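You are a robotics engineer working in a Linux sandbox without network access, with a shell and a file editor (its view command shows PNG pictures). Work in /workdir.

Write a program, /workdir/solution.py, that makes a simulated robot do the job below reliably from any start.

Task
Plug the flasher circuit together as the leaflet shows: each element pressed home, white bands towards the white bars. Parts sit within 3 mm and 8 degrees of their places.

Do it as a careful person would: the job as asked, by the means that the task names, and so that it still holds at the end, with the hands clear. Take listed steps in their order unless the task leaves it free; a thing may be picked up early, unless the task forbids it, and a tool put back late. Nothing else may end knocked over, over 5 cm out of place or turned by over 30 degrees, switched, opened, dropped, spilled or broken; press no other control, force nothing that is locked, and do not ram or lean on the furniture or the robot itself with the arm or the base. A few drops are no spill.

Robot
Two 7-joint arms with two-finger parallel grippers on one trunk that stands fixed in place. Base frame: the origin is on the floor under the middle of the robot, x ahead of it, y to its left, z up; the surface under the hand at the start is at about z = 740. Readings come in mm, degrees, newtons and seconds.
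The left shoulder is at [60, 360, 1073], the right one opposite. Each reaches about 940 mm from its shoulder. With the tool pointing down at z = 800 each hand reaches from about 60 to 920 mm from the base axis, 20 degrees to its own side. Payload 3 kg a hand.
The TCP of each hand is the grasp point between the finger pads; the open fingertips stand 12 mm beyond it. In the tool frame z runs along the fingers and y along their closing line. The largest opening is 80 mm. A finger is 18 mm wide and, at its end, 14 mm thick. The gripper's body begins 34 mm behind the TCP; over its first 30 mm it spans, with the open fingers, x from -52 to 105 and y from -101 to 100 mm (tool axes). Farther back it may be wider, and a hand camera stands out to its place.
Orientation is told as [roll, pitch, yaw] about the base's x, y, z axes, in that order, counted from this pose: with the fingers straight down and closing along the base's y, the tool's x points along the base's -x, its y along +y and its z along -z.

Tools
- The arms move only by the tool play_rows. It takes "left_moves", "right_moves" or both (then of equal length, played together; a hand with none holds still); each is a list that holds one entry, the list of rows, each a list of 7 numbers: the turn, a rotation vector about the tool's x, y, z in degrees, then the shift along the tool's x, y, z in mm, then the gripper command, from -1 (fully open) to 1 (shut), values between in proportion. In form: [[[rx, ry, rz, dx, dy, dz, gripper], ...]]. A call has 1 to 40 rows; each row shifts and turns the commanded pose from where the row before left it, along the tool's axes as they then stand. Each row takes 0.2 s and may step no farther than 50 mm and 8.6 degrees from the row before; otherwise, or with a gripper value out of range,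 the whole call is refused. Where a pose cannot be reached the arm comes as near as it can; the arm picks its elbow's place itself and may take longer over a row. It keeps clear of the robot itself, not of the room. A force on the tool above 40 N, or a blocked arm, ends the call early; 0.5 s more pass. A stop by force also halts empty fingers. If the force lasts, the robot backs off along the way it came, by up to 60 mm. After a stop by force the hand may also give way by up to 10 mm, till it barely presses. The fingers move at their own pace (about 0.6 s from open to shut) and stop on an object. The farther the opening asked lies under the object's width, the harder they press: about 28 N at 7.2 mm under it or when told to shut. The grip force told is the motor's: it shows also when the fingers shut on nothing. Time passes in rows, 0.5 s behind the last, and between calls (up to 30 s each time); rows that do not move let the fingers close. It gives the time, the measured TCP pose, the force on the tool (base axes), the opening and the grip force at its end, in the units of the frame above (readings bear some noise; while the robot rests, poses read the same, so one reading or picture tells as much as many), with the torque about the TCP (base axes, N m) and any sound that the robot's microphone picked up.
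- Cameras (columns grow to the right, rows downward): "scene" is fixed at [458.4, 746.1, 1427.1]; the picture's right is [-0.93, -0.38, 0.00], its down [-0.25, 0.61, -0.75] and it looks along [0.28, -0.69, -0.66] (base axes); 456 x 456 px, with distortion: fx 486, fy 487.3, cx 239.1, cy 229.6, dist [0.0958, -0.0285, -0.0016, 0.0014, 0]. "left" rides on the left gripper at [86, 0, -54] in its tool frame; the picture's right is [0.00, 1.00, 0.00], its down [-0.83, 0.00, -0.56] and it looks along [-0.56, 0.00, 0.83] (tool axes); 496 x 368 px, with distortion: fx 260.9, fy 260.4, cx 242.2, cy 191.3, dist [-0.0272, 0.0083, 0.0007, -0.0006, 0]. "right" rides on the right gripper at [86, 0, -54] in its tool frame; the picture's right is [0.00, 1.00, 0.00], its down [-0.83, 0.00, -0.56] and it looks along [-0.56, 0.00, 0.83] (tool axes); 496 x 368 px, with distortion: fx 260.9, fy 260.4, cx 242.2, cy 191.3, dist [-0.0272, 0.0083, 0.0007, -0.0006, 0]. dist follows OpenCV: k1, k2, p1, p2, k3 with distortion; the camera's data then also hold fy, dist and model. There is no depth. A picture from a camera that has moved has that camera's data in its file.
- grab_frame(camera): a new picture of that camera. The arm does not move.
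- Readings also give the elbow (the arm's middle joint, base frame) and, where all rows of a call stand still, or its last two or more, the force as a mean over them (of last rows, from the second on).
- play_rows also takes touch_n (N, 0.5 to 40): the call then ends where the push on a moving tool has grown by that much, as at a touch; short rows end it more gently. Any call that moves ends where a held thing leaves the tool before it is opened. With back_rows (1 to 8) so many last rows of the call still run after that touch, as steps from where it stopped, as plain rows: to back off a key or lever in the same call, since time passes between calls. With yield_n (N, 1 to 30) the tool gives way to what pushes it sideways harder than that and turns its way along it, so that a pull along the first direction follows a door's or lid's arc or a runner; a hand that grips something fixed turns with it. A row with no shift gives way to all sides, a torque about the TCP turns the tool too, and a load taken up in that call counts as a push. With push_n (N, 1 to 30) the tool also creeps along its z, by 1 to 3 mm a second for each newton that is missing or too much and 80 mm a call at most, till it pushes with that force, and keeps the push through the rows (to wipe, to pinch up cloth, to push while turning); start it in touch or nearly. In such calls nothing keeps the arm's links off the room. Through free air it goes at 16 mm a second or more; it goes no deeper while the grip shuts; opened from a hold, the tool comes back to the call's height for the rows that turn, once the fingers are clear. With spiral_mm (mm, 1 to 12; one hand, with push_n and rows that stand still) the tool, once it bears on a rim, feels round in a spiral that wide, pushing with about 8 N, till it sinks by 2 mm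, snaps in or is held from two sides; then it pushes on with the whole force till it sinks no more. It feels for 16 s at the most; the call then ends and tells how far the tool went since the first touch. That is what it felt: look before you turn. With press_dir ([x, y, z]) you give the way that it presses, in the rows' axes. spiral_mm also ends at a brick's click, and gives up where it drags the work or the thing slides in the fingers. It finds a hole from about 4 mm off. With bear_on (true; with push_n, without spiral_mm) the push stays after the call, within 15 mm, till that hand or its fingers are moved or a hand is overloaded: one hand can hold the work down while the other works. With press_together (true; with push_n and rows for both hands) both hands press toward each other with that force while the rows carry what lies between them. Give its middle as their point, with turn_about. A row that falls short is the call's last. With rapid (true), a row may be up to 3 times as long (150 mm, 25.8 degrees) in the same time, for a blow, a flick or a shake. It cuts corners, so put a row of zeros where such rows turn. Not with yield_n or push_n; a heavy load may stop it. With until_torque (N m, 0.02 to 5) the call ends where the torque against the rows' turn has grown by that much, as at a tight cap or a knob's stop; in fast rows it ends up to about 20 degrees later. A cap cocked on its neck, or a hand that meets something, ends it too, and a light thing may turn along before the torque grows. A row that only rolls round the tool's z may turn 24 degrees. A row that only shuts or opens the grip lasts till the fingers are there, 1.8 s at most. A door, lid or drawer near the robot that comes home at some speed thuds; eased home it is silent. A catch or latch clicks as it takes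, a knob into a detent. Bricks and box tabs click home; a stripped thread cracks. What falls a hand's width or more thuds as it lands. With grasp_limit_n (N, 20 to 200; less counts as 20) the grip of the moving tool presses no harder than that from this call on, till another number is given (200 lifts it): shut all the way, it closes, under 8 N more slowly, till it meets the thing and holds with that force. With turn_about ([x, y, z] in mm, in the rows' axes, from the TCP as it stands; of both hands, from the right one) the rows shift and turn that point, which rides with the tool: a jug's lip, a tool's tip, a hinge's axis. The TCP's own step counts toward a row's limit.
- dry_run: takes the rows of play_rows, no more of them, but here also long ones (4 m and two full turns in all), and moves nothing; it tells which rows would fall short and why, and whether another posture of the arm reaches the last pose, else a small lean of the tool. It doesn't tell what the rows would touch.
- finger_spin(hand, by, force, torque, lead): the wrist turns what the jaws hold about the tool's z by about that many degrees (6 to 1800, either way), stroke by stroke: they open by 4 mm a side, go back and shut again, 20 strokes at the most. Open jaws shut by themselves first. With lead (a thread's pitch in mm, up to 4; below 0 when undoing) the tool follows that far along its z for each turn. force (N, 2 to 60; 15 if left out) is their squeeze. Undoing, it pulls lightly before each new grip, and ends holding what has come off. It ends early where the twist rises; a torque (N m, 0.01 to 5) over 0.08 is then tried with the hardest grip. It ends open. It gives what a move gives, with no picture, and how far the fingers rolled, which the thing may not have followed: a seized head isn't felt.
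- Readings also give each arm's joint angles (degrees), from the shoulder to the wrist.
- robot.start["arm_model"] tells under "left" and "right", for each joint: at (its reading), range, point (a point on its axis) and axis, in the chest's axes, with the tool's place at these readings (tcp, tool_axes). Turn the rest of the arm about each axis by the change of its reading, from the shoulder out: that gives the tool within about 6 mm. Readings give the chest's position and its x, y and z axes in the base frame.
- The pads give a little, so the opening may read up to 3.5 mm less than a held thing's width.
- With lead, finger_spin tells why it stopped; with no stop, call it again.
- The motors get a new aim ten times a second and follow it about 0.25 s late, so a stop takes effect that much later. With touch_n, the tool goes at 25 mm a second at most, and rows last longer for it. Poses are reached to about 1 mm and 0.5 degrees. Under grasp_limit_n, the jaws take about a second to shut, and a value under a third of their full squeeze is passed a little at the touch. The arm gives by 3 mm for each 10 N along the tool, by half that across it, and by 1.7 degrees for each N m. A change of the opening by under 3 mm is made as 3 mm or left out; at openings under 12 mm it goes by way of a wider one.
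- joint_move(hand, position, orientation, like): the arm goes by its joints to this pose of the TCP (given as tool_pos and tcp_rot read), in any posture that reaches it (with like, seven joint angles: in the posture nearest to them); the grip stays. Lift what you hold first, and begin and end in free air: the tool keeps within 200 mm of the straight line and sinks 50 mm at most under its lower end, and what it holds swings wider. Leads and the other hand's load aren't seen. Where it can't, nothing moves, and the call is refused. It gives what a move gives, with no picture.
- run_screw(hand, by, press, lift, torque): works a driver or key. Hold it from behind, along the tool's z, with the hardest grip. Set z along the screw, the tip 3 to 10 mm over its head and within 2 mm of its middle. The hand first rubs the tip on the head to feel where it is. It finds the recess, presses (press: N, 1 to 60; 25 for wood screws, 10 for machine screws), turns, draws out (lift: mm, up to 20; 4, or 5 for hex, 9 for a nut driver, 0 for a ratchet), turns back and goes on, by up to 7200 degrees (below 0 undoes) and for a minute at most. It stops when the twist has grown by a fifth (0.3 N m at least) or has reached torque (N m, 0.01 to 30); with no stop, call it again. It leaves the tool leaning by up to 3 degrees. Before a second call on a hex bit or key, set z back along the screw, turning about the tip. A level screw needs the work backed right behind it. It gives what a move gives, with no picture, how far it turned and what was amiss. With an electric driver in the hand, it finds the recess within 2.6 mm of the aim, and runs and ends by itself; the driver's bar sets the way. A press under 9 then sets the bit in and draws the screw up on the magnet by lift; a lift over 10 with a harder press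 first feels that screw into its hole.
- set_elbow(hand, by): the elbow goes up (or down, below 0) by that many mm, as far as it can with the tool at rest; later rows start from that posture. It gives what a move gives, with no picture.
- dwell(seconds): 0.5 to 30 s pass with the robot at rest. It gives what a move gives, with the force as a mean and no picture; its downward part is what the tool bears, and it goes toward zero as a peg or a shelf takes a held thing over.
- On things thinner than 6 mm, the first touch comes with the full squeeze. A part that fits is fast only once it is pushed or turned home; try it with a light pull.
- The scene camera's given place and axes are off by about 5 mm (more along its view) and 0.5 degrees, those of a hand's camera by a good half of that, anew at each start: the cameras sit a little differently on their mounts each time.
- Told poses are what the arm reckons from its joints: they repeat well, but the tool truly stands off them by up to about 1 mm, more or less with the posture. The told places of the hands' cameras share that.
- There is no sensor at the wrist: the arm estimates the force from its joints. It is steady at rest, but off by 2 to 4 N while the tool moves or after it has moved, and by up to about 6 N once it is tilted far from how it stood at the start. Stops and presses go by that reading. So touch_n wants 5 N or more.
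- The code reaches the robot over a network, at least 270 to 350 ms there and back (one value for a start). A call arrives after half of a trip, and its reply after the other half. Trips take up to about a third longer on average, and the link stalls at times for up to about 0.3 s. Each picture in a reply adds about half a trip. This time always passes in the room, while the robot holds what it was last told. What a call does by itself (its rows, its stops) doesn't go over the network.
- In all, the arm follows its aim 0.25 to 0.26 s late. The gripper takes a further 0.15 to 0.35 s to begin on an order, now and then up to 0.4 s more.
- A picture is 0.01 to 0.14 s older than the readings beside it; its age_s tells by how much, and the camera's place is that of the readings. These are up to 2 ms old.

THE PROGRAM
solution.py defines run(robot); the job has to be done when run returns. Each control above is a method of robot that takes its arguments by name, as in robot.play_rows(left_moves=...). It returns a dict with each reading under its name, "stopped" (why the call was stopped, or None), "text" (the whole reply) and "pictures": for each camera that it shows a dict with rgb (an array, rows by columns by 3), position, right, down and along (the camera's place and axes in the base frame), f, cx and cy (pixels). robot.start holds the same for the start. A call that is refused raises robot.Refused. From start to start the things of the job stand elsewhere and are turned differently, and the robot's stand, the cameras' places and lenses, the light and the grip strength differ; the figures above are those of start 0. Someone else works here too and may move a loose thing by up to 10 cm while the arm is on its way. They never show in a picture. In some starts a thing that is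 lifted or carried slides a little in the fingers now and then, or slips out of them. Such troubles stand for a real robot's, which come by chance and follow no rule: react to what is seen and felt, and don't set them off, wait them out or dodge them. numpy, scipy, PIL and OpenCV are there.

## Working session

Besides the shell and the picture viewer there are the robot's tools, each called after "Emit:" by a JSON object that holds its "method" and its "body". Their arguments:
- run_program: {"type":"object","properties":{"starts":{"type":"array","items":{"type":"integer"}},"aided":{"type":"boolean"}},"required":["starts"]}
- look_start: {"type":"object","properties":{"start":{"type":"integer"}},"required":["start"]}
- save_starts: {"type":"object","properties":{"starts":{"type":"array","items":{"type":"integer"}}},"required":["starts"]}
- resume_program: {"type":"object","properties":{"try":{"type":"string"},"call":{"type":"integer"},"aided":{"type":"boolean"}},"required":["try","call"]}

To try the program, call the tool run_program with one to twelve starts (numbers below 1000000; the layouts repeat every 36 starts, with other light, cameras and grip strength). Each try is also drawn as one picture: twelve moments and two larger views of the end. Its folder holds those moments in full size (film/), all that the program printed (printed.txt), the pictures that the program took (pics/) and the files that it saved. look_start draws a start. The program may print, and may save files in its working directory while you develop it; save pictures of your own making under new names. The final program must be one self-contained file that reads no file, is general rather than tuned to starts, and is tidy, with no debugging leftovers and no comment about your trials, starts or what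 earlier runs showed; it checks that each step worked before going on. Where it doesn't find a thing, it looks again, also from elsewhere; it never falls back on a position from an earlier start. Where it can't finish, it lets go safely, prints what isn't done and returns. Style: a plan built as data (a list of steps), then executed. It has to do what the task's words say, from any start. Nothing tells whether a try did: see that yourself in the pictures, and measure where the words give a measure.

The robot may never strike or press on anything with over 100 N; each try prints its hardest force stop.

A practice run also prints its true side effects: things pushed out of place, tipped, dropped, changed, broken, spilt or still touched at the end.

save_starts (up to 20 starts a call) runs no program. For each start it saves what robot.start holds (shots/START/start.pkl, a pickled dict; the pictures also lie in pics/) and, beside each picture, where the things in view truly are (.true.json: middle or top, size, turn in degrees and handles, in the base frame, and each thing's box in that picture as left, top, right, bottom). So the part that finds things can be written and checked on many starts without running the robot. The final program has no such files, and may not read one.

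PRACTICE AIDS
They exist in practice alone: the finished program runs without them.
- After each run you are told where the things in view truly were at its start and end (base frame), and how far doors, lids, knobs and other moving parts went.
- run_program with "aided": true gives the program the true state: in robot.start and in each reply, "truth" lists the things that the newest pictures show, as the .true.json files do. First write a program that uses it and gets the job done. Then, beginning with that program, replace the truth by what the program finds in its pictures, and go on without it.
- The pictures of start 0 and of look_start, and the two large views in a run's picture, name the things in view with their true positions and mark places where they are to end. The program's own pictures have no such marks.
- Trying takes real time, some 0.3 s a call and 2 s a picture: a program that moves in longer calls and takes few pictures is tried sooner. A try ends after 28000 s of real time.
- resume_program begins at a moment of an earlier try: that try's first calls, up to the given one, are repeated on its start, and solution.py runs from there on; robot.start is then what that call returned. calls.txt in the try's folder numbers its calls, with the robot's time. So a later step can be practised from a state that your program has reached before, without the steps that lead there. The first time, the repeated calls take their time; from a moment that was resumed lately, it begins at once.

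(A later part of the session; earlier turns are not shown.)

```bash
cd /workdir && cat src/50_arms.py && cat devhook.py
```

```text
# ---------------------------------------------------------------- moving the arms

class Arms:
    """The robot's controls, in calibrated poses."""
    DETOURS = ((0, 0), (60, 0), (0, 60), (60, 60), (130, 0), (0, 130), (130, 130))

    def __init__(self, robot):
        self.robot, self.state = robot, robot.start
        self.chains = {side: Chain(robot.start, side) for side in SIDES}
        self.aims = {side: self.told(side) for side in SIDES}
        self.openings = dict.fromkeys(SIDES, 80.0)
        self.mounts, self.offsets = dict.fromkeys(SIDES, MOUNT), dict.fromkeys(SIDES, np.zeros(3))
        self.lens_shifts = {side: robot.start["pictures"][side]["position"] - (self.told(side) @ MOUNT)[:3, 3] for side in SIDES}

    def told(self, side):
        return tool_pose(self.state[side + "_tool_pos"], self.state[side + "_tcp_rot"])

    def tool(self, side):
        return shift(self.offsets[side]) @ self.told(side)

    def joints(self, side):
        return np.radians(self.state[side + "_joint angles"])

    def gap(self, side):
        return self.state[side + "_finger_gap"]

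    def force(self, side):
        return np.array(self.state[side + "_wrist_force"])

    def hand(self, side):
        return self.tool(side) @ gripper(self.gap(side))

    def look(self, side):
        view = View(self.robot.grab_frame(camera=side)["pictures"][side])
        view.tool = shift(self.offsets[side] - self.lens_shifts[side]) @ view.camera @ inv(MOUNT)
        view.camera = view.tool @ self.mounts[side]
        view.hands = np.r_[view.tool @ fingers(self.gap(side)), self.hand(OTHER[side])]
        return view

    def play(self, side, steps, **options):
        """Plays rows (shift, then turn); tells why they were stopped, if they were."""
        rows = [[*map(float, step[3:]), *map(float, step[:3]), 1 - self.openings[side] / 40] for step in steps]
        try:
            self.state = self.robot.play_rows(**{side + "_moves": [rows]}, **options)
        except self.robot.Refused as refusal:
            raise Trouble(f"the {side} arm refused its rows: {refusal}") from None
        for step in steps:
            self.aims[side] = self.aims[side] @ nudge(step)
        if self.state["stopped"] or "push_n" in options or not within(self.aims[side], self.told(side), 6, 4):
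            self.aims[side] = self.told(side)
        return self.state["stopped"]

    def glide(self, side, *goals, pace=25.0, **options):
        """Goes straight from goal to goal, at so many mm a row; tells why it was stopped, if it was."""
        steps, at = [], self.aims[side]
        for goal in goals:
            whole = difference(at, shift(-self.offsets[side]) @ goal)
            count = int(max(norm(whole[:3]) / pace, norm(whole[3:]) / 6)) + 1
            poses = [at @ nudge(whole * k / count) for k in range(count + 1)]
            steps += [difference(a, b) for a, b in zip(poses, poses[1:])]
            at = poses[-1]
        for first in range(0, len(steps), 40):
            if self.play(side, steps[first:first + 40], **options):
                break
        return self.state["stopped"]

    def creep(self, side, way, rows, **options):
        """Shifts the hand evenly by this vector, in so many rows."""
        return self.play(side, np.tile(np.r_[way @ self.told(side)[:3, :3] / rows, 0, 0, 0], (rows, 1)), **options)

    def grip(self, side, opening):
        """Brings the fingers to this opening, or shuts them; gives the gap then read."""
        if opening and 1 < abs(opening - self.gap(side)) < 3.5:
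            self.grip(side, opening + (8 if opening < 72 else -8))
        if not opening or abs(opening - self.gap(side)) > 1:
            self.openings[side] = float(opening)
            self.play(side, [np.zeros(6)])
        return self.gap(side)

    def swing(self, side, goal, q, splits=3):
        """Goes by the joints, in shorter legs if the robot finds no way for the whole; tells whether it got there."""
        aim = shift(-self.offsets[side]) @ goal
        rpy = Rotation.from_matrix(aim[:3, :3] @ DOWN).as_euler("xyz", degrees=True)
        try:
            self.state = self.robot.joint_move(hand=side, position=aim[:3, 3].tolist(), orientation=rpy.tolist(),
                                               like=np.degrees(q).tolist())
        except self.robot.Refused:
            if not splits:
                return False
            halfway = (self.joints(side) + q) / 2
            return (self.swing(side, self.chains[side].forward(halfway[None])[0][0], halfway, splits - 1)
                    and self.swing(side, goal, q, splits - 1))
        self.aims[side] = self.told(side) if self.state["stopped"] else aim
        if self.state["stopped"]:
            raise Trouble(f"the {side} arm was stopped on its way: {self.state['stopped']}")
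        return True

    def passable(self, side, start, end, shape, solids, margin):
        """Do the hand's shape and the arm stay clear between these postures, without swinging wide?"""
        chain, q = self.chains[side], np.linspace(start, end, 40)
        tools = chain.forward(q)[0]
        at = tools[:, :3, 3]
        way = np.cumsum(np.r_[0, norm(np.diff(apply(tools, 60 * np.eye(3)), axis=0)).max(1)])
        if norm(np.cross(at - at[0], unit(at[-1] - at[0]))).max() > 220:
            return False
        return all((room >= np.minimum(margin, np.minimum(room[0] + 0.1 * way, room[-1] + 0.1 * (way[-1] - way))) - 2).all()
                   for room in (clearance(tools, shape, solids, margin), chain.room(q, solids)))

    def raised(self, side, tool, q, height):
        """A pose and posture above these, and nearer to the shoulder if the arm is stretched; none if out of reach."""
        chain = self.chains[side]
        inward = chain.points[0] - tool[:3, 3]
        tool = shift(height * (Z + 0.5 * unit(inward * [1, 1, 0]) * (norm(inward) > 650))) @ tool
        q, reached = chain.follow(q[None], tool[None])
        return [(tool, q[0])] if height and reached[0] else []

    def travel(self, side, goal, q, solids, load=()):
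        """Goes to this pose and posture through free air, by way of higher poses where need be."""
        if within(self.tool(side), goal, 1.5, 1):
            return
        shape, refusals = np.r_[gripper(self.gap(side)), np.reshape(load, (-1, 4, 4))], 0
        hubs = np.array([tool_pose((500, y * OUTWARD[side], z), (0, 0, 0)) for y, z in ((200, 940), (330, 1040))])
        middles = [[]] + [[hub] for hub in zip(hubs, self.chains[side].solve(hubs)[0])]
        for margin, middle, (up, down) in product((25.0, 8.0), middles, self.DETOURS):
            route = self.raised(side, self.tool(side), self.joints(side), up) + middle + self.raised(side, goal, q, down) + [(goal, q)]
            postures = [self.joints(side)] + [posture for _, posture in route]
            if refusals < 3 and all(self.passable(side, a, b, shape, solids, margin) for a, b in zip(postures, postures[1:])):
                if all(self.swing(side, *leg) for leg in route):
                    return
                refusals += 1
        raise Trouble(f"no clear way for the {side} arm")


# ---- dev hook
import pickle as _pk, time as _tm, traceback as _tb
_log = open("log.txt", "w"); _rec = open("log.pkl", "wb"); _J = {}; _t0 = _tm.time()
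np.set_printoptions(precision=1, suppress=True, linewidth=200)
def _now():
    return _J["job"].arms.state.get("time_s", 0) if "job" in _J else 0
def print(*a):
    _log.write(f"{_now():7.1f} " + " ".join(map(str, a)) + "\n"); _log.flush()
def _dump(*a):
    _pk.dump((_now(),) + a, _rec); _rec.flush()
def _rel(p):
    return apply(inv(_J["job"].board), p)
def _wrap(owner, name, after=None, before=None):
    f = getattr(owner, name) if owner is not None else globals()[name]
    def g(*a, **k):
        if before: before(*a, **k)
        r = f(*a, **k)
        if after: after(r, *a, **k)
        return r
    g.__name__ = name
    if owner is None: globals()[name] = g
    else: setattr(owner, name, g)
class _Cap(BaseException): pass
_n = [0]
def _look(v, arms, side):
    _n[0] += 1; v.id = _n[0]; v.side = side
    _dump("view", v.id, {k: x for k, x in vars(v).items() if k != "rgb"}, cv2.imencode(".png", v.rgb)[1].tobytes())
    if _now() > 3600: raise _Cap()
_wrap(Arms, "look", _look)
_wrap(Job, "__init__", lambda r, job, robot: _J.update(job=job))
_wrap(Job, "take_stock", None, lambda job, views: job.views and (_dump("cal", job.board, job.arms.mounts, job.arms.offsets, [(v.id, v.tool, v.camera) for v in job.views]), print("board", job.board[:3, 3], round(np.degrees(job.board[1, 0]), 2), job.arms.offsets)))
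_S = [0]
def _fit(r, views, kind, centre, board, others, known=None):
    _dump("fit", [v.id for v in views], kind.name, centre, others, known, r.pose, r.score, r.margin)
    if not _S[0]: print(f"      fit {kind.name} v{[v.id for v in views]} {_rel(r.at)} s{r.score:.2f} m{r.margin:.2f}")
_wrap(None, "fit", _fit)
def _search(r, views, board, wanted, known):
    _S[0] = 0
    print("    search", len(wanted), "->", [(p.kind.name[:5], _rel(p.at).round().tolist(), round(float(p.score), 2), round(float(p.margin), 2)) for p in r])
_wrap(None, "search", _search, lambda *a: _S.__setitem__(0, 1))
def _refit(r, views, part, axes, slack, board, others):
    _dump("refit", [v.id for v in views], part.kind.name, part.pose, axes, slack, others, r.pose, r.score, r.margin)
    who = _tb.extract_stack()[-3].name
    print(f"      refit/{who} {part.kind.name} v{[v.id for v in views]} d{difference(part.pose, r.pose)} s{r.score:.2f} m{r.margin:.2f}")
_wrap(None, "refit", _refit)
def _play(r, arms, side, steps, **o):
    st = arms.state
    if "push_n" in o: print("      press", o["push_n"], o.get("spiral_mm"), "heard", st.get("heard"), "|", r, "| z", round(arms.tool(side)[2, 3], 1), np.array(st[side + "_wrist_force"]))
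    elif r or st.get("heard"): print("      play", side, "stopped:", r, "heard", st.get("heard"), np.array(st[side + "_wrist_force"]), _rel(arms.tool(side)[:3, 3]) if _J["job"].board is not None else "")
_wrap(Arms, "play", _play)
_wrap(Arms, "swing", lambda r, arms, *a: (print("      swing", r, arms.state.get("heard")) if not r or arms.state.get("heard") else None))
_wrap(Arms, "grip", lambda r, arms, side, opening: print(f"      shut {side} {r}") if not opening else None)
_wrap(Job, "pick", None, lambda job, part, o: print(f"    pick {_rel(part.at)} up{part.pose[2, :3].round(1)} {o.grasp.family} w{o.grasp.width:.1f} open{o.opening:.0f} rough={o.grasp.rough} cost{o.cost:.1f} tilt{tilt(part.pose @ o.grasp.pose):.0f}"))
_wrap(Job, "hand_over", None, lambda job, g: print(f"    pass {g.family}"))
_wrap(Job, "lay", None, lambda job, o: print(f"    lay {_rel(o.pose[:3, 3])} up{o.pose[2, :3].round(1)}"))
_wrap(Job, "plug", None, lambda job, o, step: print(f"    plug step {step} tilt{tilt(o.pose @ job.grasp.pose):.0f} cost{o.cost:.1f}"))
_wrap(Job, "find_seat", lambda r, job, view, step, seat: print("      seat off", difference(seat, r)))
_wrap(Job, "press", lambda r, job, tool, op, sp: print("      ->", r, "off", (job.arms.tool(job.holder) - tool)[:3, 3]))
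_wrap(Arms, "creep", lambda r, arms, side, *g, **k: not k and print("      shove at", _rel(arms.tool(side)[:3, 3]), np.array(arms.state[side + "_wrist_force"]), np.array(arms.state[OTHER[side] + "_wrist_force"])))
for _name in ("survey", "comb", "recover", "put_down", "examine"):
    _wrap(Job, _name, None, lambda *a, _name=_name: print("    " + _name))
_run = run
def run(robot):
    import builtins
    try:
        _run(robot)
    except _Cap:
        print("CAP")
    except Exception:
        print(_tb.format_exc())
    print("END wall", round(_tm.time() - _t0), "cpu", round(_tm.process_time()))
    builtins.print("=")
```

```bash
cd /workdir && cat src/10_base.py src/15_kit.py
```

```text
"""Plugs the flasher circuit together in the leaflet's order.

The hand cameras are calibrated on the board's sockets, every element is found by fitting its
shape to several pictures, and a small planner chooses how to bring it upright into the hand
that reaches its place: directly, from hand to hand, or by way of the free table.
Lengths are in mm; poses are 4 x 4 matrices in the base frame.
"""
from dataclasses import dataclass, replace
from functools import cache
from itertools import product

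import cv2
import numpy as np
from scipy.optimize import least_squares
from scipy.spatial.transform import Rotation

# ---------------------------------------------------------------- poses

X, Y, Z = np.eye(3)
DOWN = np.diag([-1.0, 1.0, -1.0])


class Trouble(Exception):
    """A step did not go as it should."""


def pose(rot=None, at=(0, 0, 0)):
    out = np.eye(4)
    if rot is not None:
        out[:3, :3] = rot
    out[:3, 3] = at
    return out


def shift(*at):
    return pose(None, np.ravel(at))


def turn(axis, degrees):
    return pose(Rotation.from_rotvec(np.asarray(axis) * degrees, degrees=True).as_matrix())


def nudge(step):
    """The pose for a shift (mm) and a rotation vector (degrees)."""
    return pose(cv2.Rodrigues(np.radians(step[3:6]))[0], step[:3])


def difference(a, b):
    """The step, in a's axes, that leads from pose a to pose b."""
    d = inv(a) @ b
    return np.r_[d[:3, 3], Rotation.from_matrix(d[:3, :3]).as_rotvec(degrees=True)]


def within(a, b, mm, degrees):
    """Are these poses no farther apart than that?"""
    step = difference(a, b)
    return norm(step[:3]) < mm and norm(step[3:]) < degrees


def inv(T):
    return np.linalg.inv(T)


def apply(T, points):
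    return points @ T[..., :3, :3].swapaxes(-1, -2) + (T[..., None, :3, 3] if T.ndim > 2 else T[:3, 3])


def unit(v):
    return v / (np.linalg.norm(v, axis=-1, keepdims=True) + 1e-12)


def tool_pose(at, rpy):
    return pose(Rotation.from_euler("xyz", rpy, degrees=True).as_matrix() @ DOWN, at)


def norm(v):
    return np.linalg.norm(v, axis=-1)


# ---------------------------------------------------------------- boxes
# A box is the 4 x 4 matrix that maps the cube from -1 to 1 onto it.

CORNERS = np.array([[i, j, k] for i in (-1, 1) for j in (-1, 1) for k in (-1, 1)], float)


def box(*spans):
    """The box with these (from, to) spans in x, y and z; one number spans both ways."""
    spans = np.array([(-s, s) if np.isscalar(s) else s for s in spans], float)
    return pose(np.diag(np.ptp(spans, axis=1) / 2), spans.mean(1))


def lowest(poses, shape):
    """The height of the lowest corner of the shape (some boxes) in these poses."""
    return apply(poses, apply(shape, CORNERS).reshape(-1, 3))[..., 2].min(-1)


def gaps(a, b):
    """How far boxes a and b (broadcast against each other) are apart at least; below 0 they overlap."""
    a, b = np.broadcast_arrays(a, b)
    sides_a, sides_b = a[..., :3, :3].swapaxes(-1, -2), b[..., :3, :3].swapaxes(-1, -2)
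    both = np.concatenate([sides_a, sides_b], -2)
    crossed = np.cross(sides_a[..., :, None, :], sides_b[..., None, :, :]).reshape(*a.shape[:-2], 9, 3)
    axes = unit(np.concatenate([both, crossed + 1e-6 * sides_a[..., [0] * 9, :]], -2))
    apart = abs(axes @ (a[..., :3, 3:] - b[..., :3, 3:]))[..., 0]
    return (apart - abs(axes @ both.swapaxes(-1, -2)).sum(-1)).max(-1)


def clearance(poses, shape, obstacles, enough=10.0):
    """How far the shape (some boxes) stays from the obstacles in each of these poses, up to enough."""
    moved, out = poses[:, None] @ shape, np.full(len(poses), enough)
    if not moved.size:
        return out
    middle, reach = moved[..., :3, 3], abs(moved[..., :3, :3]).sum(-1)
    low, high = middle - reach - enough, middle + reach + enough
    least, most = low.min((0, 1)), high.max((0, 1))
    for obstacle in obstacles:
        centre, size = obstacle[:3, 3], abs(obstacle[:3, :3]).sum(-1)
        if (least < centre + size).all() and (most > centre - size).all():
            n, m = np.nonzero(((low < centre + size) & (high > centre - size)).all(-1))
            np.minimum.at(out, n, gaps(moved[n, m], obstacle))
    return out


def cast(origin, rays, boxes):
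    """For each ray the distance to the first box that it meets, and that box's index (-1: none)."""
    depth, index = np.full(rays.shape[:-1], 1e4, np.float32), np.full(rays.shape[:-1], -1)
    flat = np.moveaxis(rays, -1, 0).astype(np.float32)
    for k, back in enumerate(inv(boxes).astype(np.float32)):
        near, far = np.float32(0), depth
        for start, row in zip(apply(back, np.float32(origin)), back[:3, :3]):
            pace = 1 / (np.tensordot(row, flat, 1) + np.float32(1e-12))
            near, far = np.maximum(near, -start * pace - abs(pace)), np.minimum(far, -start * pace + abs(pace))
        hit = near < far
        depth[hit], index[hit] = near[hit], k
    return depth, index


# ---------------------------------------------------------------- the arms' kinematics

class Chain:
    """An arm's joints, from the model that the robot gives. Works on many postures at once."""

    def __init__(self, start, side):
        model = start["arm_model"][side]
        chest = pose(np.array(start["chest axes"]).T, start["chest position"])
        self.zero = np.radians(model["at"])
        self.low, self.high = np.radians(model["range"]).T
        self.axes = unit(np.array(model["axis"]) @ chest[:3, :3].T)
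        self.points = apply(chest, np.array(model["point"]))
        self.tool = chest @ pose(Rotation.from_matrix(np.array(model["tool_axes"]).T).as_matrix(), model["tcp"])
        self.cross = np.array([np.cross(np.eye(3), a) for a in self.axes])
        self.sense = np.sign(self.axes[0, 2])

    def forward(self, q):
        """Tool poses, joint axes and joint places."""
        rot, at, axes, points = np.tile(np.eye(3), (len(q), 1, 1)), np.zeros((len(q), 3)), [], []
        for j, K in enumerate(self.cross):
            angle = (q[:, j] - self.zero[j])[:, None, None]
            points.append(rot @ self.points[j] + at)
            axes.append(rot @ self.axes[j])
            rot = rot @ (np.eye(3) + np.sin(angle) * K + (1 - np.cos(angle)) * (K @ K))
            at = points[-1] - rot @ self.points[j]
        T = np.tile(np.eye(4), (len(q), 1, 1))
        T[:, :3, :3], T[:, :3, 3] = rot, at
        return T @ self.tool, np.stack(axes, 1), np.stack(points, 1)

    def follow(self, q, goals, rounds=8, ease=0.0):
        """Goes from postures q to the goals by least joint motion; ease relaxes the elbow too."""
        low, high = self.low + np.radians([4, 4, 4, 27, 4, 6, 4]), self.high - np.radians([4, 4, 4, 16, 4, 4, 4])
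        for k in range(rounds + 1):
            T, axes, points = self.forward(q)
            spin = Rotation.from_matrix(goals[:, :3, :3] @ T[:, :3, :3].swapaxes(1, 2)).as_rotvec()
            error = np.c_[(goals[:, :3, 3] - T[:, :3, 3]) / 300, spin]
            if k == rounds:
                return q, norm(error) < 0.002
            J = np.concatenate([np.cross(axes, T[:, None, :3, 3] - points) / 300, axes], 2)
            pull = np.zeros_like(q)
            if k < rounds - 6:
                edge = np.clip(low + 0.35 - q, 0, None) - np.clip(q - high + 0.35, 0, None)
                pull = ease * (2 * edge * [1, 1, 1, 0, 1, 1, 1] - q * [0, 0, 0.6, 0, 0.1, 0, 0])
            want = error - np.einsum("nji,nj->ni", J, pull)
            gain = np.linalg.solve(J.swapaxes(1, 2) @ J + 1e-4 * np.eye(6), want[..., None])
            step = (J @ gain)[..., 0] + pull
            step /= np.maximum(1, abs(step).max(1, keepdims=True) / 0.35)
            q = np.clip(q + step, low, high)

    def solve(self, goals):
        """An easy posture for each goal, and its strain (inf where it is out of reach)."""
        goals = np.asarray(goals).reshape(-1, 4, 4)
        if not len(goals):
            return np.zeros((0, 7)), np.zeros(0)
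        out = goals[:, :3, 3] - 150 * goals[:, :3, 2] - self.points[0]
        q = np.tile(np.radians([0.0, 25, 0, 110, 0, 55, 0]), (len(goals), 1))
        q[:, 0] = self.sense * np.arctan2(out[:, 1], out[:, 0])
        rest = self.forward(q)[0][:, :3, :3].swapaxes(1, 2) @ goals[:, :3, :3]
        q[:, 6] = np.arctan2(rest[:, 1, 0] - rest[:, 0, 1], rest[:, 0, 0] + rest[:, 1, 1])
        q[:, 6] *= np.sign(self.axes[6] @ self.tool[:3, 2])
        middle = (self.low[6] + self.high[6]) / 2
        q[:, 6] = (q[:, 6] - middle + np.pi) % (2 * np.pi) - np.pi + middle
        other = q.copy()
        other[:, 6] -= 2 * np.pi * np.sign(q[:, 6] - middle)
        q, reached = self.follow(np.clip(np.r_[q, other], self.low, self.high), np.r_[goals, goals], 30, 0.5)
        strain = np.where(reached, self.strain(q), np.inf).reshape(2, -1)
        best = strain.argmin(0) * len(goals) + np.arange(len(goals))
        return q[best], strain.ravel()[best]

    def overreach(self, tools):
        """By about how much the arm is too short for these tool poses, whatever its last joint's range."""
        upper, lower = norm(np.diff(self.points[[0, 3, 5]], axis=0))
        behind = (self.tool[:3, 3] - self.points[5]) @ self.tool[:3, 2]
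        beside = norm(np.cross(self.tool[:3, 3] - self.points[5], self.tool[:3, 2]))
        out = tools[:, :3, 3] - behind * tools[:, :3, 2] - self.points[0]
        return np.hypot((out * tools[:, :3, 2]).sum(1), norm(np.cross(out, tools[:, :3, 2])) - beside) - (upper + lower - 4)

    def balls(self, q):
        """Balls (middles and radii) that fill the arm from the elbow to the flange."""
        T, _, points = self.forward(q)
        forearm = [points[:, 3] + share * (points[:, 5] - points[:, 3]) for share in (0, 0.25, 0.5, 0.75, 1)]
        wrist = [T[:, :3, 3] - back * T[:, :3, 2] for back in (215, 170, 125)]
        return np.stack(forearm + wrist, 1), np.array([80, 70, 70, 75, 65, 58, 58, 55])

    def room(self, q, obstacles):
        """How far the arm stays from these boxes in each posture."""
        middles, radii = self.balls(q)
        half = norm(obstacles[:, :3, :3].swapaxes(1, 2))
        local = apply(inv(obstacles), middles.reshape(-1, 3)) * half[:, None]
        return (norm(np.maximum(abs(local) - half[:, None], 0)).min(0).reshape(middles.shape[:2]) - radii).min(1)

    def strain(self, q):
        room = np.degrees(np.minimum(q - self.low - np.radians([0, 0, 0, 24, 0, 0, 0]), self.high - q))
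        return (np.clip(1 - room / 30, 0, None) ** 2).sum(1) + 0.1 * q[:, 2] ** 2


# ---------------------------------------------------------------- pictures

MOUNT = pose(np.array([[0, 1, 0], [-0.8276, 0, -0.5613], [-0.5613, 0, 0.8276]]).T, (86, 0, -54))


class View:
    """A picture, freed of distortion, with the camera's pose as told and as calibrated."""

    def __init__(self, picture):
        self.focal = np.array([picture["f"], picture.get("fy", picture["f"])], float)
        self.centre = np.array([picture["cx"], picture["cy"]], float)
        self.size = np.array(np.shape(picture["rgb"])[1::-1])
        K = np.r_[np.c_[np.diag(self.focal), self.centre], [Z]]
        maps = cv2.initUndistortRectifyMap(K, np.array(picture.get("dist", np.zeros(5)), float), None, K,
                                           tuple(map(int, self.size)), cv2.CV_32FC1)
        self.rgb = cv2.remap(np.ascontiguousarray(picture["rgb"], np.uint8), *maps, cv2.INTER_CUBIC,
                             borderMode=cv2.BORDER_REPLICATE)
        self.camera = pose(np.array([picture[k] for k in ("right", "down", "along")]).T, picture["position"])
        self.tool = None
        self.hands = np.zeros((0, 4, 4))

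    def project(self, points, camera=None):
        camera = self.camera if camera is None else camera
        local = (points - camera[:3, 3]) @ camera[:3, :3]
        return local[..., :2] / np.maximum(local[..., 2:], 1.0) * self.focal + self.centre

    def rays(self, pixels):
        flat = (pixels - self.centre) / self.focal
        return unit(flat @ self.camera[:3, :2].T + self.camera[:3, 2])

    def inside(self, pixels, border=2):
        return ((pixels >= border) & (pixels <= self.size - 1 - border)).all(-1)


def sample(image, pixels, mode=cv2.INTER_LINEAR):
    """The image's values at pixel places of any shape."""
    flat = pixels.reshape(-1, 2).astype(np.float32)
    count = len(flat)
    flat = np.r_[flat, np.zeros((-count % 512, 2), np.float32)].reshape(-1, 512, 2)
    values = cv2.remap(image, flat, None, mode, borderMode=cv2.BORDER_REPLICATE)
    return values.reshape(-1, *image.shape[2:])[:count].reshape(pixels.shape[:-1] + image.shape[2:])


# ---------------------------------------------------------------- the gripper

SIDES = ("left", "right")
OTHER = dict(zip(SIDES, SIDES[::-1]))
OUTWARD = dict(zip(SIDES, (1, -1)))
STROKE = 60.0
FINGER = np.array([box(9, (0, 15), (-10, 12)), box(10, (0, 19), (-22, -10)), box(11, (0, 26), (-36, -22))])
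PALM = np.array([box(21, 104, (-60, -33)), box(32, 104, (-100, -60)), box((-55, -28), 19, (-84, -42)),
                 box((20, 80), 13, (-100, -60)), shift(90, 0, -66) @ turn(Y, -31) @ box(14, 14, 19)])


def fingers(gap):
    """Both fingers in the tool's frame, for one opening or several."""
    one = FINGER + np.multiply.outer(gap, np.outer([0, 0.5, 0, 0], [0, 0, 0, 1]))[..., None, :, :]
    return np.concatenate([one, np.diag([-1.0, -1, 1, 1]) @ one], -3)


def gripper(gap, stroke=0.0):
    """The whole hand, or the room that it needs to come so far along its fingers."""
    both = fingers(gap)
    boxes = np.concatenate([both, np.broadcast_to(PALM, (*both.shape[:-3], *PALM.shape))], -3)
    boxes[..., :-1, 2, 2] += stroke / 2
    boxes[..., :-1, 2, 3] -= stroke / 2
    return boxes


def bite(gap):
    """The room that the hand needs to come round a thing and to shut on it."""
    boxes = gripper(gap, STROKE)
    for tip, sign in ((0, 1), (len(FINGER), -1)):
        boxes[..., tip, 1, 1] += sign * gap / 4
        boxes[..., tip, 1, 3] -= sign * gap / 4
    return boxes


# ---------------------------------------------------------------- the kit

PIN = 13.0


@dataclass(frozen=True, eq=False)
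class Kind:
    """An element's looks. Its frame lies in the body's middle: x towards the band, z away from the pins."""
    name: str
    colour: tuple
    cap: tuple = (0, 0, 0)
    banded: bool = False
    size: tuple = (36, 18, 18)
    pins: tuple = (-9.5, 9.5)

    @property
    def half(self):
        return np.array(self.size) / 2

    @property
    def body(self):
        return box(*self.half)

    @property
    def boxes(self):
        top = self.half[2]
        cap = [box(self.cap[0] / 2, self.cap[1] / 2, (top, top + self.cap[2]))] if self.cap[2] else []
        return np.array([self.body, box(11.5, 2, (-top - PIN, -top))] + cap)


LINK = Kind("link", (230, 228, 223), (20, 2, 0), size=(31, 12, 18))
YELLOW = Kind("yellow resistor", (240, 199, 76), (20, 4, 4))
ORANGE = Kind("orange resistor", (238, 142, 66), (20, 4, 4))
CAPACITOR = Kind("capacitor", (74, 117, 203), (18, 7, 9))
TRANSISTOR = Kind("transistor", (65, 65, 64), (8, 8, 7), True, pins=(-9.5, 0, 9.5))
RED = Kind("red lamp", (205, 72, 64), (8, 8, 10), True)
GREEN = Kind("green lamp", (86, 180, 105), (8, 8, 10), True)
KEY = Kind("key", (72, 157, 153), (11, 11, 7))
FUSE = Kind("fuse", (168, 174, 176), (20, 5, 5))
SUPPLY = Kind("supply", (113, 80, 146), banded=True, size=(54, 28, 20))
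DIODE = Kind("diode", (137, 95, 69), (20, 4, 4), True)

# The leaflet's steps: what goes where on the board (x ahead, y to the left), and which way its band points.
LEAFLET = [
    (LINK, 80, -45, 90), (LINK, -78, -45, 90),
    (YELLOW, 48, 25, 0), (YELLOW, 48, -115, 0),
    (ORANGE, 48, -22, 0), (ORANGE, 48, -68, 0),
    (CAPACITOR, -22, -10, 90), (CAPACITOR, -22, -80, 90),
    (TRANSISTOR, -54, 25, 0), (TRANSISTOR, -54, -115, 0),
    (RED, 2, 25, 0), (GREEN, 2, -115, 0),
    (KEY, 78, 70, 90), (FUSE, 48, 112, 0),
    (SUPPLY, -14, 112, 0), (DIODE, -78, 70, 90),
]
KINDS = list(dict.fromkeys(kind for kind, *_ in LEAFLET))
SOCKETS = np.array([apply(shift(x, y, 0) @ turn(Z, yaw), pin * X) for kind, x, y, yaw in LEAFLET for pin in kind.pins])

# What stands round the board, in the board's frame (its origin is the middle of its top).
BOARD_TOP, TABLE, MAT, RAIL_TOP = 770.0, -30.0, -24.0, -10.0
RAILS, RAIL_ENDS = (-275, -200, 200, 275), (-126.5, 153.5)
SURROUNDINGS = [
    ("table", box((-430, 700), 1200, (-130, TABLE))),
    ("mat", box((-150, 170), 340, (-130, MAT))),
    ("board", box(98, 140, (-130, 0))),
    *[("rail", box(RAIL_ENDS, (y + d - 3, y + d + 3), (-60, RAIL_TOP))) for y in RAILS for d in (-5.5, 5.5)],
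    ("leaflet", shift(182, 0, TABLE) @ turn(Y, 25) @ box((0, 10), 209, (0, 325))),
    ("leaflet", box((215, 330), 209, (TABLE, 30))),
    ("cloth", box((-150, 95), (368, 700), (TABLE, -2))),
    ("tray", box((-152, 133), (-620, -371), (TABLE, 42))),
]
```

```bash
cd /workdir && cat t_plan.py t_shove.py mock.py dev.py build.py tr.sh
```

```text
from dev import *
def load(s):
    B=pickle.load(open(sorted(glob.glob(f'/workdir/runs/*_start{s}/cal.pkl'))[-1],'rb'))[0];st=pickle.load(open(f'/workdir/shots/{s}/start.pkl','rb'))
    P=[Part(next(k for k in KINDS if k.name==n),T) for n,T in pickle.load(open(f'/workdir/parts{s}.pkl','rb'))]
    return Planner({h:Chain(st,h) for h in SIDES},B),P
def desc(moves):
    o=[]
    for n,m in moves:
        o.append(f'{m.side[0].upper()}'+(f'~{abs(m.grasp.pose[:3,1]).round(1)} f{m.grasp.flaw:.1f} t{tilt(m.pose@m.grasp.pose):.0f}' if m.grasp.rough else f'{m.grasp.family}') if n=='pick' else n+(f'{tilt(m.pose@m.grasp.pose):.0f}' if n=='plug' else ''))
    return ' '.join(o).replace(', ',',')
if __name__=='__main__':
  for s in map(int,sys.argv[1:]):
    pl,P=load(s);loose=list(P);out=[];t0=time.time();n={}
    for kind,x,y,yaw in LEAFLET:
        place=shift(x,y,0)@turn(Z,yaw);c=[]
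        for p in loose:
            if p.kind is kind: c.append((*Errand(pl,kind,place,[o for o in P if o is not p]).route(p),p))
        if not c: continue
        cost,moves,p=min(c,key=lambda x:x[0]);key='-'.join(m for m,_ in moves[1:]) or 'NONE';n[key]=n.get(key,0)+1
        if not moves or moves[0][1].grasp.rough or cost>9.5: out.append(f'{kind.name[:6]}{apply(inv(pl.board),p.at)[:2].round()} {cost:.1f} {desc(moves)}')
        loose.remove(p);p.pose=pl.seats(kind,place)[0]
    print(s,f'{time.time()-t0:.0f}s',n,' | '.join(out),flush=True)
from dev import *
import json
from wx import T
T[31]=(TRANSISTOR,135,-264,87)
for s in (9,10,29,1,11,34,31):
    st=pickle.load(open(f'shots/{s}/start.pkl','rb'));B=shift(*pickle.load(open('boards.pkl','rb'))[s],770);pl=Planner({h:Chain(st,h) for h in SIDES},B)
    kind,x,y,yaw=T[s];part=Part(kind,B@shift(x,y,-1)@turn(Z,yaw));obs=[]
    for t in json.load(open(f'shots/{s}/pics/000_scene.true.json'))['things']:
        c=np.array(t['centre'])
        if norm(c-part.at)>10: obs.append(shift(*c[:2],0)@turn(Z,t['yaw'])@box(19,19,t['foot_top_z']))
    obs=np.array(obs);print(s,pl.straddle(part))
    ways=pl.shoves(part)[:2] if kind is not TRANSISTOR else [(o.side,(o.pose@o.grasp.pose)[None],o.q[None]) for o in sorted(pl.picks(part,obs),key=lambda o:o.cost)[:4]]
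    for side,tools,q in ways:
        t0=time.time();r=pl.steadier(side,tools[::4],q[::4],np.r_[obs,part.boxes])
        print('  ',side,apply(inv(B),tools[[0,-1],:3,3]).ravel().round(),tools[0,:3,0].round(1),None if r is None else (apply(inv(B),r[:3,3]).round(),r[:3,0].round(1),round(tilt(r))),round(time.time()-t0,1))
"""offline control-flow test: kinematic mock robot with truth-based perception"""
import sys,pickle,glob,time,traceback,numpy as np,importlib
import solution as S
from solution import *
np.set_printoptions(precision=1,suppress=True,linewidth=200)
class Refused(Exception): pass
class TP:
    def __init__(s,kind,T): s.kind,s.pose,s.hands,s.seated=kind,T,{},False
class Mock:
    Refused=Refused
    def __init__(m,s,seed,pslip,pmove):
        m.rng=np.random.default_rng(seed);m.pslip,m.pmove=pslip,pmove
        m.B=pickle.load(open(sorted(glob.glob(f'/workdir/runs/*_start{s}/cal.pkl'))[-1],'rb'))[0]
        m.start=pickle.load(open(f'/workdir/shots/{s}/start.pkl','rb'))
        m.P=[TP(next(k for k in KINDS if k.name==n),T) for n,T in pickle.load(open(f'/workdir/parts{s}.pkl','rb'))]
        m.ch={h:Chain(m.start,h) for h in SIDES};m.q={h:np.radians(m.start[h+'_joint angles']) for h in SIDES}
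        m.T={h:tool_pose(m.start[h+'_tool_pos'],m.start[h+'_tcp_rot']) for h in SIDES};m.gap=dict.fromkeys(SIDES,80.);m.ask=dict(m.gap);m.t=0;m.ev=[];m.fixed=m.B@FIXED
    def note(m,t): m.ev.append(t);print(f'    [{m.t:.0f}] ** {t}')
    def state(m,**k):
        d=dict(stopped=None,time_s=m.t,text='')
        for h in SIDES:
            d[h+'_tool_pos']=m.T[h][:3,3].tolist();d[h+'_tcp_rot']=Rotation.from_matrix(m.T[h][:3,:3]@DOWN).as_euler('xyz',degrees=True).tolist()
            d[h+'_joint angles']=np.degrees(m.q[h]).tolist();d[h+'_finger_gap']=m.gap[h];d[h+'_wrist_force']=[0,0,0]
        d.update(k);return d
    def held(m,h): return next((p for p in m.P if h in p.hands),None)
    def settle(m,p,scatter=0):
        at=p.pose[:3,3]+np.r_[m.rng.normal(0,scatter,2),0]
        for k in range(200):
            if scatter or abs(p.pose[2,1])<.9: R=turn(Z,m.rng.uniform(0,360))@turn(X,m.rng.choice([90,-90]))
            else: R=turn(Z,np.degrees(np.arctan2(p.pose[1,0],p.pose[0,0])))@turn(X,90*np.sign(p.pose[2,1]))
            T=shift(at[0],at[1],0)@R
            sup=m.fixed[:3];z=max(900-cast(np.r_[c[:2],900.],-Z[None],sup)[0][0] for c in apply(T@p.kind.body,CORNERS))
            T=shift(0,0,z-lowest(T,p.kind.boxes))@T
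            if clearance(T[None],p.kind.boxes,np.r_[m.fixed[3:],boxes_of(Part(o.kind,o.pose) for o in m.P if o is not p)])[0]>0: break
            at=at+np.r_[m.rng.normal(0,6,2),0]
        p.pose=T
    def set(m,h,T,check=True):
        m.T[h]=T;p=m.held(h)
        if p is not None and not p.seated and len(p.hands)==1: p.pose=T@p.hands[h]
        if not check: return
        shape=gripper(m.gap[h])
        obs=[(o.kind.name,o.pose@o.kind.boxes) for o in m.P if o is not p]+[('other hand',m.T[OTHER[h]]@gripper(m.gap[OTHER[h]]))]+[('fixed',m.fixed)]
        for n,b in obs:
            c=clearance(T[None],shape,b,3.)[0]
            if c<-1.5 and n not in('',) and (n!=getattr(m,'lastn',None) or m.t-m.lastt>5): 
                m.lastn,m.lastt=n,m.t
                if n in('fixed','other hand') or not any(norm(o.pose[:3,3]-T[:3,3])<30 and o.kind.name==n for o in m.P): m.note(f'COLLISION {h} {n} {c:.1f}')
    def mishap(m,h,w):
        p=m.held(h)
        if p is not None and len(p.hands)==1 and not p.seated and p.pose[2,3]>790:
            r=m.rng.random()
            if r<m.pslip*w:
                p.hands={};m.gap[h]=0.;m.settle(p,15);m.note(f'drop {p.kind.name} at {apply(inv(m.B),p.pose[:3,3])}');return 'the held thing left the tool'
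            if r<2*m.pslip*w:
                p.hands[h]=nudge(m.rng.normal(size=6)*[2,0,2,0,6,0])@p.hands[h];m.note(f'slide {p.kind.name}')
        if m.rng.random()<m.pmove*w:
            c=[o for o in m.P if not o.hands and not o.seated]
            if c: o=c[m.rng.integers(len(c))];m.settle(o,45);m.note(f'moved {o.kind.name} to {apply(inv(m.B),o.pose[:3,3])}')
    def joint_move(m,hand,position,orientation,like):
        T=tool_pose(position,orientation);q,ok=m.ch[hand].follow(np.radians(like)[None],T[None],20)
        if not ok[0] or m.rng.random()<.02: raise Refused('no way')
        for U in m.ch[hand].forward(np.linspace(m.q[hand],q[0],8))[0]: m.set(hand,U)
        m.q[hand]=q[0];m.set(hand,T);m.t+=3.5
        return m.state(stopped=m.mishap(hand,1))
    def play_rows(m,left_moves=None,right_moves=None,**o):
        h='left' if left_moves else 'right';rows=(left_moves or right_moves)[0];m.t+=.9;out={}
        assert 1<=len(rows)<=40
        for r in rows:
            if norm(np.array(r[3:6]))>50 or norm(np.array(r[:3]))>8.6 or abs(r[6])>1: raise Refused(f'row {r}')
        for r in rows:
            m.t+=.2;ask=(1-r[6])*40
            if abs(ask-m.ask[h])>.01:
                m.ask[h]=ask;p=m.held(h)
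                if ask>0:
                    m.gap[h]=ask
                    if p is not None:
                        del p.hands[h]
                        if not p.hands and not p.seated:
                            z=p.pose[2,3];m.settle(p)
                            if z-p.pose[2,3]>25: m.note(f'LET FALL {p.kind.name} {z-p.pose[2,3]:.0f}')
                else:
                    m.gap[h]=0.
                    for p in m.P:
                        x,y,z=apply(inv(m.T[h])@p.pose,skin(p.kind)[0]).T;i=(abs(x)<9)&(z<12)&(z>-20)&(abs(y)<40)
                        if i.sum()>3 and norm(p.pose[:3,3]-m.T[h][:3,3])<32:
                            m.gap[h]=np.ptp(y[i])-.6;G=shift(0,-(y[i].max()+y[i].min())/2*(not p.hands),0)@inv(m.T[h])@p.pose;p.hands[h]=G;break
            T=m.T[h]@nudge(np.r_[r[3:6],r[:3]]);q,ok=m.ch[h].follow(m.q[h][None],T[None],10)
            if not ok[0]: m.note(f'row falls short {h}')
            m.q[h]=q[0];m.set(h,T)
        if 'push_n' in o:
            m.t+=5;p=m.held(h)
            if p is not None:
                L=inv(m.B)@p.pose;pins=apply(L,np.array([[x,0,-p.kind.half[2]-PIN] for x in p.kind.pins]))
                if norm(pins[:,None,:2]-SOCKETS[:,:2]).min(1).max()<o['spiral_mm'] and m.rng.random()>m.pslip*2:
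                    m.set(h,shift(0,0,p.kind.half[2]-L[2,3])@m.T[h],False);p.seated=True;out['heard']='snap'
                else: m.note('no seat')
        elif norm(np.array(rows)[:,3:6]).sum()>10 and np.sum([ (m.T[h][:3,:3]@r[3:6])[2] for r in rows])>0: out['stopped']=m.mishap(h,.5)
        return m.state(**out)
    def grab_frame(m,camera):
        m.t+=.6;return dict(pictures={camera:dict(camera=m.T[camera]@MOUNT)})
def install(m):
    def vinit(v,p):
        v.focal=np.array([260.,260]);v.centre=np.array([245.,188]);v.size=np.array([496,368]);v.camera=p['camera'];v.tool=None;v.hands=np.zeros((0,4,4))
    S.View.__init__=vinit
    ai=S.Arms.__init__
    def ainit(a,r): ai(a,r);a.lens_shifts=dict.fromkeys(SIDES,np.zeros(3))
    if not hasattr(S,'_p'): S.Arms.__init__=ainit;S._p=1
    S.find_board=lambda views:m.B
    S.calibrate=lambda shots,b:(m.B,dict.fromkeys(SIDES,MOUNT),dict.fromkeys(SIDES,np.zeros(3)))
    S.even_out=lambda v,b:None
    def near(kind,at,r):
        c=[p for p in m.P if p.kind is kind and norm(p.pose[:3,3]-at)<r]
        return min(c,key=lambda p:norm(p.pose[:3,3]-at)) if c else None
    def noisy(T): return T@nudge(m.rng.normal(size=6)*[.2,.2,.2,.4,.4,.4])
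    def fit_(views,kind,centre,board,others,known=None):
        p=near(kind,centre,32)
        return Part(kind,noisy(p.pose),.8,.5) if p else Part(kind,shift(centre),.1,0)
    def refit_(views,part,axes,slack,board,others):
        p=near(part.kind,part.at,12)
        if p:
            for T in [p.pose]+([] if p.kind.banded else [p.pose@turn(Z,180)]):
                if within(T,part.pose,12,25): return replace(part,pose=noisy(T),score=.8,margin=.5)
        return replace(part,score=.05,margin=-.1)
    def search_(views,board,wanted,known):
        out=[];w=list(wanted)
        for p in m.P:
            if p.kind in w and not p.hands and all(norm(o.at-p.pose[:3,3])>13 for o in known) and len(clear_views(views,p.pose[:3,3],m.fixed))>=2:
                out.append(Part(p.kind,noisy(p.pose),m.rng.choice([.8,.8,.8,.6]),.5));w.remove(p.kind)
        return out
    def rings_(view,board,reach=12):
        w=rings_due(view,board,boxes_of(Part(p.kind,p.pose) for p in m.P));return w,view.project(apply(board,SOCKETS[w]))
    S.fit,S.refit,S.search,S.find_rings=fit_,refit_,search_,rings_
if __name__=='__main__':
    pslip,pmove,seed=float(sys.argv[1]),float(sys.argv[2]),int(sys.argv[3])
    for s in map(int,sys.argv[4:]):
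        m=Mock(s,seed*100+s,pslip,pmove);install(m);t0=time.time();print('=====',s,len(m.P),flush=True)
        try: S.run(m)
        except Exception: traceback.print_exc(file=sys.stdout)
        ok=sum(any(p.seated and p.kind is k and norm(apply(inv(m.B),p.pose[:3,3])[:2]-(x,y))<4 for p in m.P) for k,x,y,_ in LEAFLET)
        print(f'RESULT {s}: {ok}/16 robot {m.t:.0f}s cpu {time.time()-t0:.0f}s bad {[e for e in m.ev if e[:4].isupper() or "short" in e]}',flush=True)
import glob,pickle,time,os,sys
for _f in sorted(glob.glob('/workdir/src/*.py')): exec(compile(open(_f).read(),_f,'exec'))
np.set_printoptions(precision=2,suppress=True,linewidth=200)
def dataset(s,tags=('over','cal','survey')):
    f=sorted(glob.glob(f'/workdir/runs/*_start{s}/data.pkl'))[-1]
    d=pickle.load(open(f,'rb'));st=d['start'];shots=[]
    for n in d['snaps'][:-1]:
        h=n['cam'];v=View(n['pic'])
        off=View(st['pictures'][h]).camera[:3,3]-(tool_pose(st[h+'_tool_pos'],st[h+'_tcp_rot'])@MOUNT)[:3,3]
        v.tool=shift(-off)@v.camera@inv(MOUNT);v.tag=n['tag'];v.side=h;shots.append((h,v))
    cf=f.replace('data.pkl','cal.pkl')
    if not os.path.exists(cf):
        B=find_board([v for h,v in shots[:2]])
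        pickle.dump(calibrate([x for x in shots if x[1].tag!='survey'],B),open(cf,'wb'))
    B,M,A=pickle.load(open(cf,'rb'))
    for h,v in shots: v.tool=shift(A[h])@v.tool;v.camera=v.tool@M[h];v.hands=v.tool@fingers(80.)
    return B,[v for h,v in shots if v.tag in tags],all_truth(d),st
def ortho(views,plane,xr,yr,k=2,grid=0,med=True):
    xs=np.arange(xr[1],xr[0],-1/k);ys=np.arange(yr[1],yr[0],-1/k)
    P=apply(plane,np.stack(np.meshgrid(xs,ys,[0.],indexing='ij'),-1)[:,:,0]);st=[]
    for v in views:
        px=v.project(P);im=sample(v.rgb,px,cv2.INTER_CUBIC).astype(np.float32);im[~v.inside(px)]=np.nan;st.append(im)
    import warnings;warnings.simplefilter('ignore')
    im=np.nan_to_num(np.nanmedian(st,0)).astype(np.uint8)[:,:,::-1].copy()
    if grid:
        o=im.copy()
        for x in range(int(np.ceil(xr[0]/grid))*grid,int(xr[1]),grid):
            u=int(round((xr[1]-x)*k));cv2.line(o,(0,u),(9999,u),(0,255,0),1)
        for y in range(int(np.ceil(yr[0]/grid))*grid,int(yr[1]),grid):
            u=int(round((yr[1]-y)*k));cv2.line(o,(u,0),(u,9999),(0,255,0),1)
        im=cv2.addWeighted(im,.8,o,.2,0)
        for x in range(int(np.ceil(xr[0]/grid))*grid,int(xr[1]),grid): cv2.putText(im,str(x),(0,int(round((xr[1]-x)*k))-1),0,.33,(0,0,255),1)
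        for y in range(int(np.ceil(yr[0]/grid))*grid,int(yr[1]),grid): cv2.putText(im,str(y),(int(round((yr[1]-y)*k))+1,10),0,.33,(0,0,255),1)
    return im
_C=np.array([[i,j,k] for i in(-1,1) for j in(-1,1) for k in(-1,1)],float)
_E=[(a,b) for a in range(8) for b in range(a) if abs(_C[a]-_C[b]).sum()==2]
def wire(v,boxes,centre=None,half=60,k=4,col=(0,255,0),rgb=None,text=None):
    "boxes: (pose, half sizes)"
    im=(v.rgb if rgb is None else rgb)[:,:,::-1]
    if centre is None: o=np.zeros(2);im=cv2.resize(im,None,fx=k,fy=k,interpolation=cv2.INTER_CUBIC)
    else:
        o=np.round(v.project(np.array(centre,float)))-half
        M=np.array([[k,0,-o[0]*k+(k-1)/2],[0,k,-o[1]*k+(k-1)/2]],float);im=cv2.warpAffine(np.ascontiguousarray(im),M,(int(2*half*k),int(2*half*k)),flags=cv2.INTER_CUBIC)
    raw=im.copy()
    for T in boxes:
        c=apply(inv(T),v.camera[:3,3]);h=np.ones(3)
        for a,b in _E:
            ax=[i for i in range(3) if _C[a][i]==_C[b][i]]
            if not any(c[i]*_C[a][i]>h[i] for i in ax): continue
            P=apply(T,np.linspace(_C[a]*h,_C[b]*h,12))
            if ((P-v.camera[:3,3])@v.camera[:3,2]).min()<10: continue
            p=(v.project(P)-o)*k+(k-1)/2
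            cv2.polylines(im,[np.round(p*16).astype(np.int32)],False,col,1,cv2.LINE_AA,4)
    im=cv2.addWeighted(im,.55,raw,.45,0)[::-1,::-1].copy()
    if text: cv2.putText(im,text,(2,11),0,.4,(0,0,255),1)
    return im
def bx(B,x,y,z):
    return B@shift(np.mean(x),np.mean(y),np.mean(z)),[abs(x[1]-x[0])/2,abs(y[1]-y[0])/2,abs(z[1]-z[0])/2]
from mont import mont
def best_views(V,p,n=4,border=25):
    c=[v for v in V if v.inside(v.project(p),border) and (v.project(p)[1]<270 or 150<v.project(p)[0]<340)]
    return sorted(c,key=lambda v:norm(v.camera[:3,3]-p))[:n]
STARTS=sorted(int(f.split('start')[1].split('/')[0]) for f in glob.glob('/workdir/runs/*/data.pkl'))
TN={'supply':'supply','fuse':'fuse','key':'key','diode':'diode','small':'yellow resistor','large':'orange resistor','red':'red lamp','green':'green lamp','capacitor':'capacitor','transistor':'transistor','link':'link'}
def kind_of(t):
    n=TN.get(t['name'].split()[0]);return next((k for k in KINDS if k.name==n),None)

def all_truth(d):
    out=[]
    for n in d['snaps'][::-1]+[d['start']]:
        for t in n['truth']:
            if kind_of(t) and not any(t['name']==o['name'] and norm(np.subtract(t['centre'],o['centre']))<20 for o in out): out.append(t)
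    return out
import glob,sys
text=''.join(open(f).read() for f in sorted(glob.glob('/workdir/src/*.py')))
open('/workdir/solution.py','w').write(text+(open('/workdir/devhook.py').read() if 'dev' in sys.argv else ''))
#!/bin/bash
# top-level lines of a log
grep -E "^ *[0-9.]+ ( {0,2}[A-Za-z])" runs/$1/log.txt | cut -c1-${2:-110}
```

```bash
cd /workdir && cat wx.py; ls runs | tr '\n' ' '; grep -n -i -B1 -A8 "pick.*\[ *19\.\|pick \[ *76\.\|pick \[ *7[5-7]\.[0-9] *-28" runs/030_start106/log.txt runs/030_start73/log.txt | cut -c1-220 | head -60
```

```text
import os,re,json,pickle
from dev import *
T={9:(CAPACITOR,65,275,89),10:(FUSE,58,-200,91),29:(YELLOW,81,-200,89),1:(TRANSISTOR,76,-285,87),11:(TRANSISTOR,119,190,87),34:(TRANSISTOR,19,211,87)}
def F(arms,side): return np.array(arms.state[side+'_wrist_force']),np.array(arms.state[side+'_ft_torque'])
def setup(robot):
    s=int(re.search(r'start(\d+)',os.getcwd())[1])%36;W=pickle.load(open(f'/workdir/wedge{s}.pkl','rb'))
    st=dict(robot.start);st0=pickle.load(open('/workdir/shots/0/start.pkl','rb'))
    for k in ('arm_model','pictures'):
        if k=='pictures' or k not in st: st[k]=st0[k]
    class R: start=st
    job=Job(R);arms=job.arms;arms.robot=robot;arms.state=robot.start
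    arms.mounts,arms.offsets,arms.lens_shifts=W['mounts'],W['offsets'],W['lens']
    for h in SIDES: arms.openings[h]=0. if arms.state[h+'_grasp_force']>10 else arms.gap(h)
    job.board=W['board'];job.planner=Planner(arms.chains,job.board)
    return s,job,arms,Part(T[s][0],W['part']),W
def truth(robot,job,side,near):
    r=robot.grab_frame(camera=side)
    t=r.get('truth')
    return r,t
def where(robot,job,side,part,V=None):
    r=robot.grab_frame(camera=side)
    if V is not None: V.append(r['pictures'][side]['rgb'])
    t=sorted(r['truth'],key=lambda t:norm(np.array(t['centre'])-part.at))
    return [(x['name'][:5],x['centre'],x['yaw'],x['tilt']) for x in t[:2]]
def save(V,s): cv2.imwrite(f'/workdir/v/w{s}.png',np.hstack([np.uint8(v)[::-1,::-1,::-1] for v in V]))
002_start1 004_start0 005_start0 006_start0 007_start0 008_start0 009_start0 009_start2 009_start3 010_start0 010_start1 010_start2 010_start3 011_start10 011_start11 011_start13 011_start14 011_start15 011_start19 011_start25 011_start30 011_start31 011_start34 011_start4 011_start5 012_start1 012_start15 012_start31 013_start1 013_start15 013_start31 014_start0 014_start15 014_start31 015_start0 015_start1 015_start15 015_start2 015_start3 015_start31 016_start31 017_start31 018_start42 018_start43 018_start44 018_start45 018_start48 018_start52 018_start53 018_start54 018_start56 018_start57 018_start58 018_start59 019_start1 019_start10 019_start11 019_start29 019_start9 020_start9 021_start9 022_start9 023_start9 024_start9 025_start10 025_start29 025_start9 026_start10 026_start29 026_start9 027_start9 028_start10 028_start29 028_start9 029_start10 029_start29 029_start9 030_start101 030_start103 030_start106 030_start73 030_start79 030_start81 030_start82 030_start83 030_start84 030_start85 030_start90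 030_start94 runs/030_start106/log.txt-145-  740.2   transistor, left hand: pick, plug
runs/030_start106/log.txt:146:  740.2     pick [ 19.6 211.6  -1.1] up[0.1 0.  1. ] (0, 0, 1, 0) w36.0 open46 rough=False cost0.1 tilt3
runs/030_start106/log.txt-147-  747.4       refit/pick transistor v[85] d[ 1.4 -1.6 -0.3 -0.1  0.3  6. ] s1.10 m0.53
runs/030_start106/log.txt-148-  753.5       shut left 35.5
runs/030_start106/log.txt-149-  755.1     plug step 8 tilt0 cost1.6
runs/030_start106/log.txt-150-  757.8   the left arm was stopped on its way: stopped (left hand): the held thing left the tool; the commanded pose is now the measured one
runs/030_start106/log.txt-151-  757.8     recover
runs/030_start106/log.txt-152-  757.8     put_down
runs/030_start106/log.txt-153-  757.8     lay [-250.   -35.1   -7.2] up[0. 0. 1.]
runs/030_start106/log.txt-154-  762.6   the transistor is not in the fingers
--
runs/030_start73/log.txt-181-  900.7   transistor, right hand: pick, plug
runs/030_start73/log.txt:182:  900.7     pick [  76.6 -283.8   -0.7] up[-0.  0.  1.] (1, 0, 1, 0) w18.0 open28 rough=False cost0.1 tilt3
runs/030_start73/log.txt-183-  909.8       refit/pick transistor v[96] d[ 0.6 -0.3  0.1 -0.3  0.2  0.9] s0.75 m0.50
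runs/030_start73/log.txt-184-  915.5       shut right 17.2
runs/030_start73/log.txt-185-  917.3     plug step 8 tilt0 cost0.1
runs/030_start73/log.txt-186-  919.9   the right arm was stopped on its way: stopped (right hand): the held thing left the tool; the commanded pose is now the measured one
runs/030_start73/log.txt-187-  919.9     recover
runs/030_start73/log.txt-188-  930.8       refit/take_stock red lamp v[98, 99] d[  9.3   0.3   8.8  -0.1 -10.7   0.1] s-0.41 m-0.02
runs/030_start73/log.txt-189-  930.8     examine
runs/030_start73/log.txt-190-  946.0       fit red lamp v[100, 101, 102] [-138.6 -136.6  -13.2] s-0.21 m0.05
```

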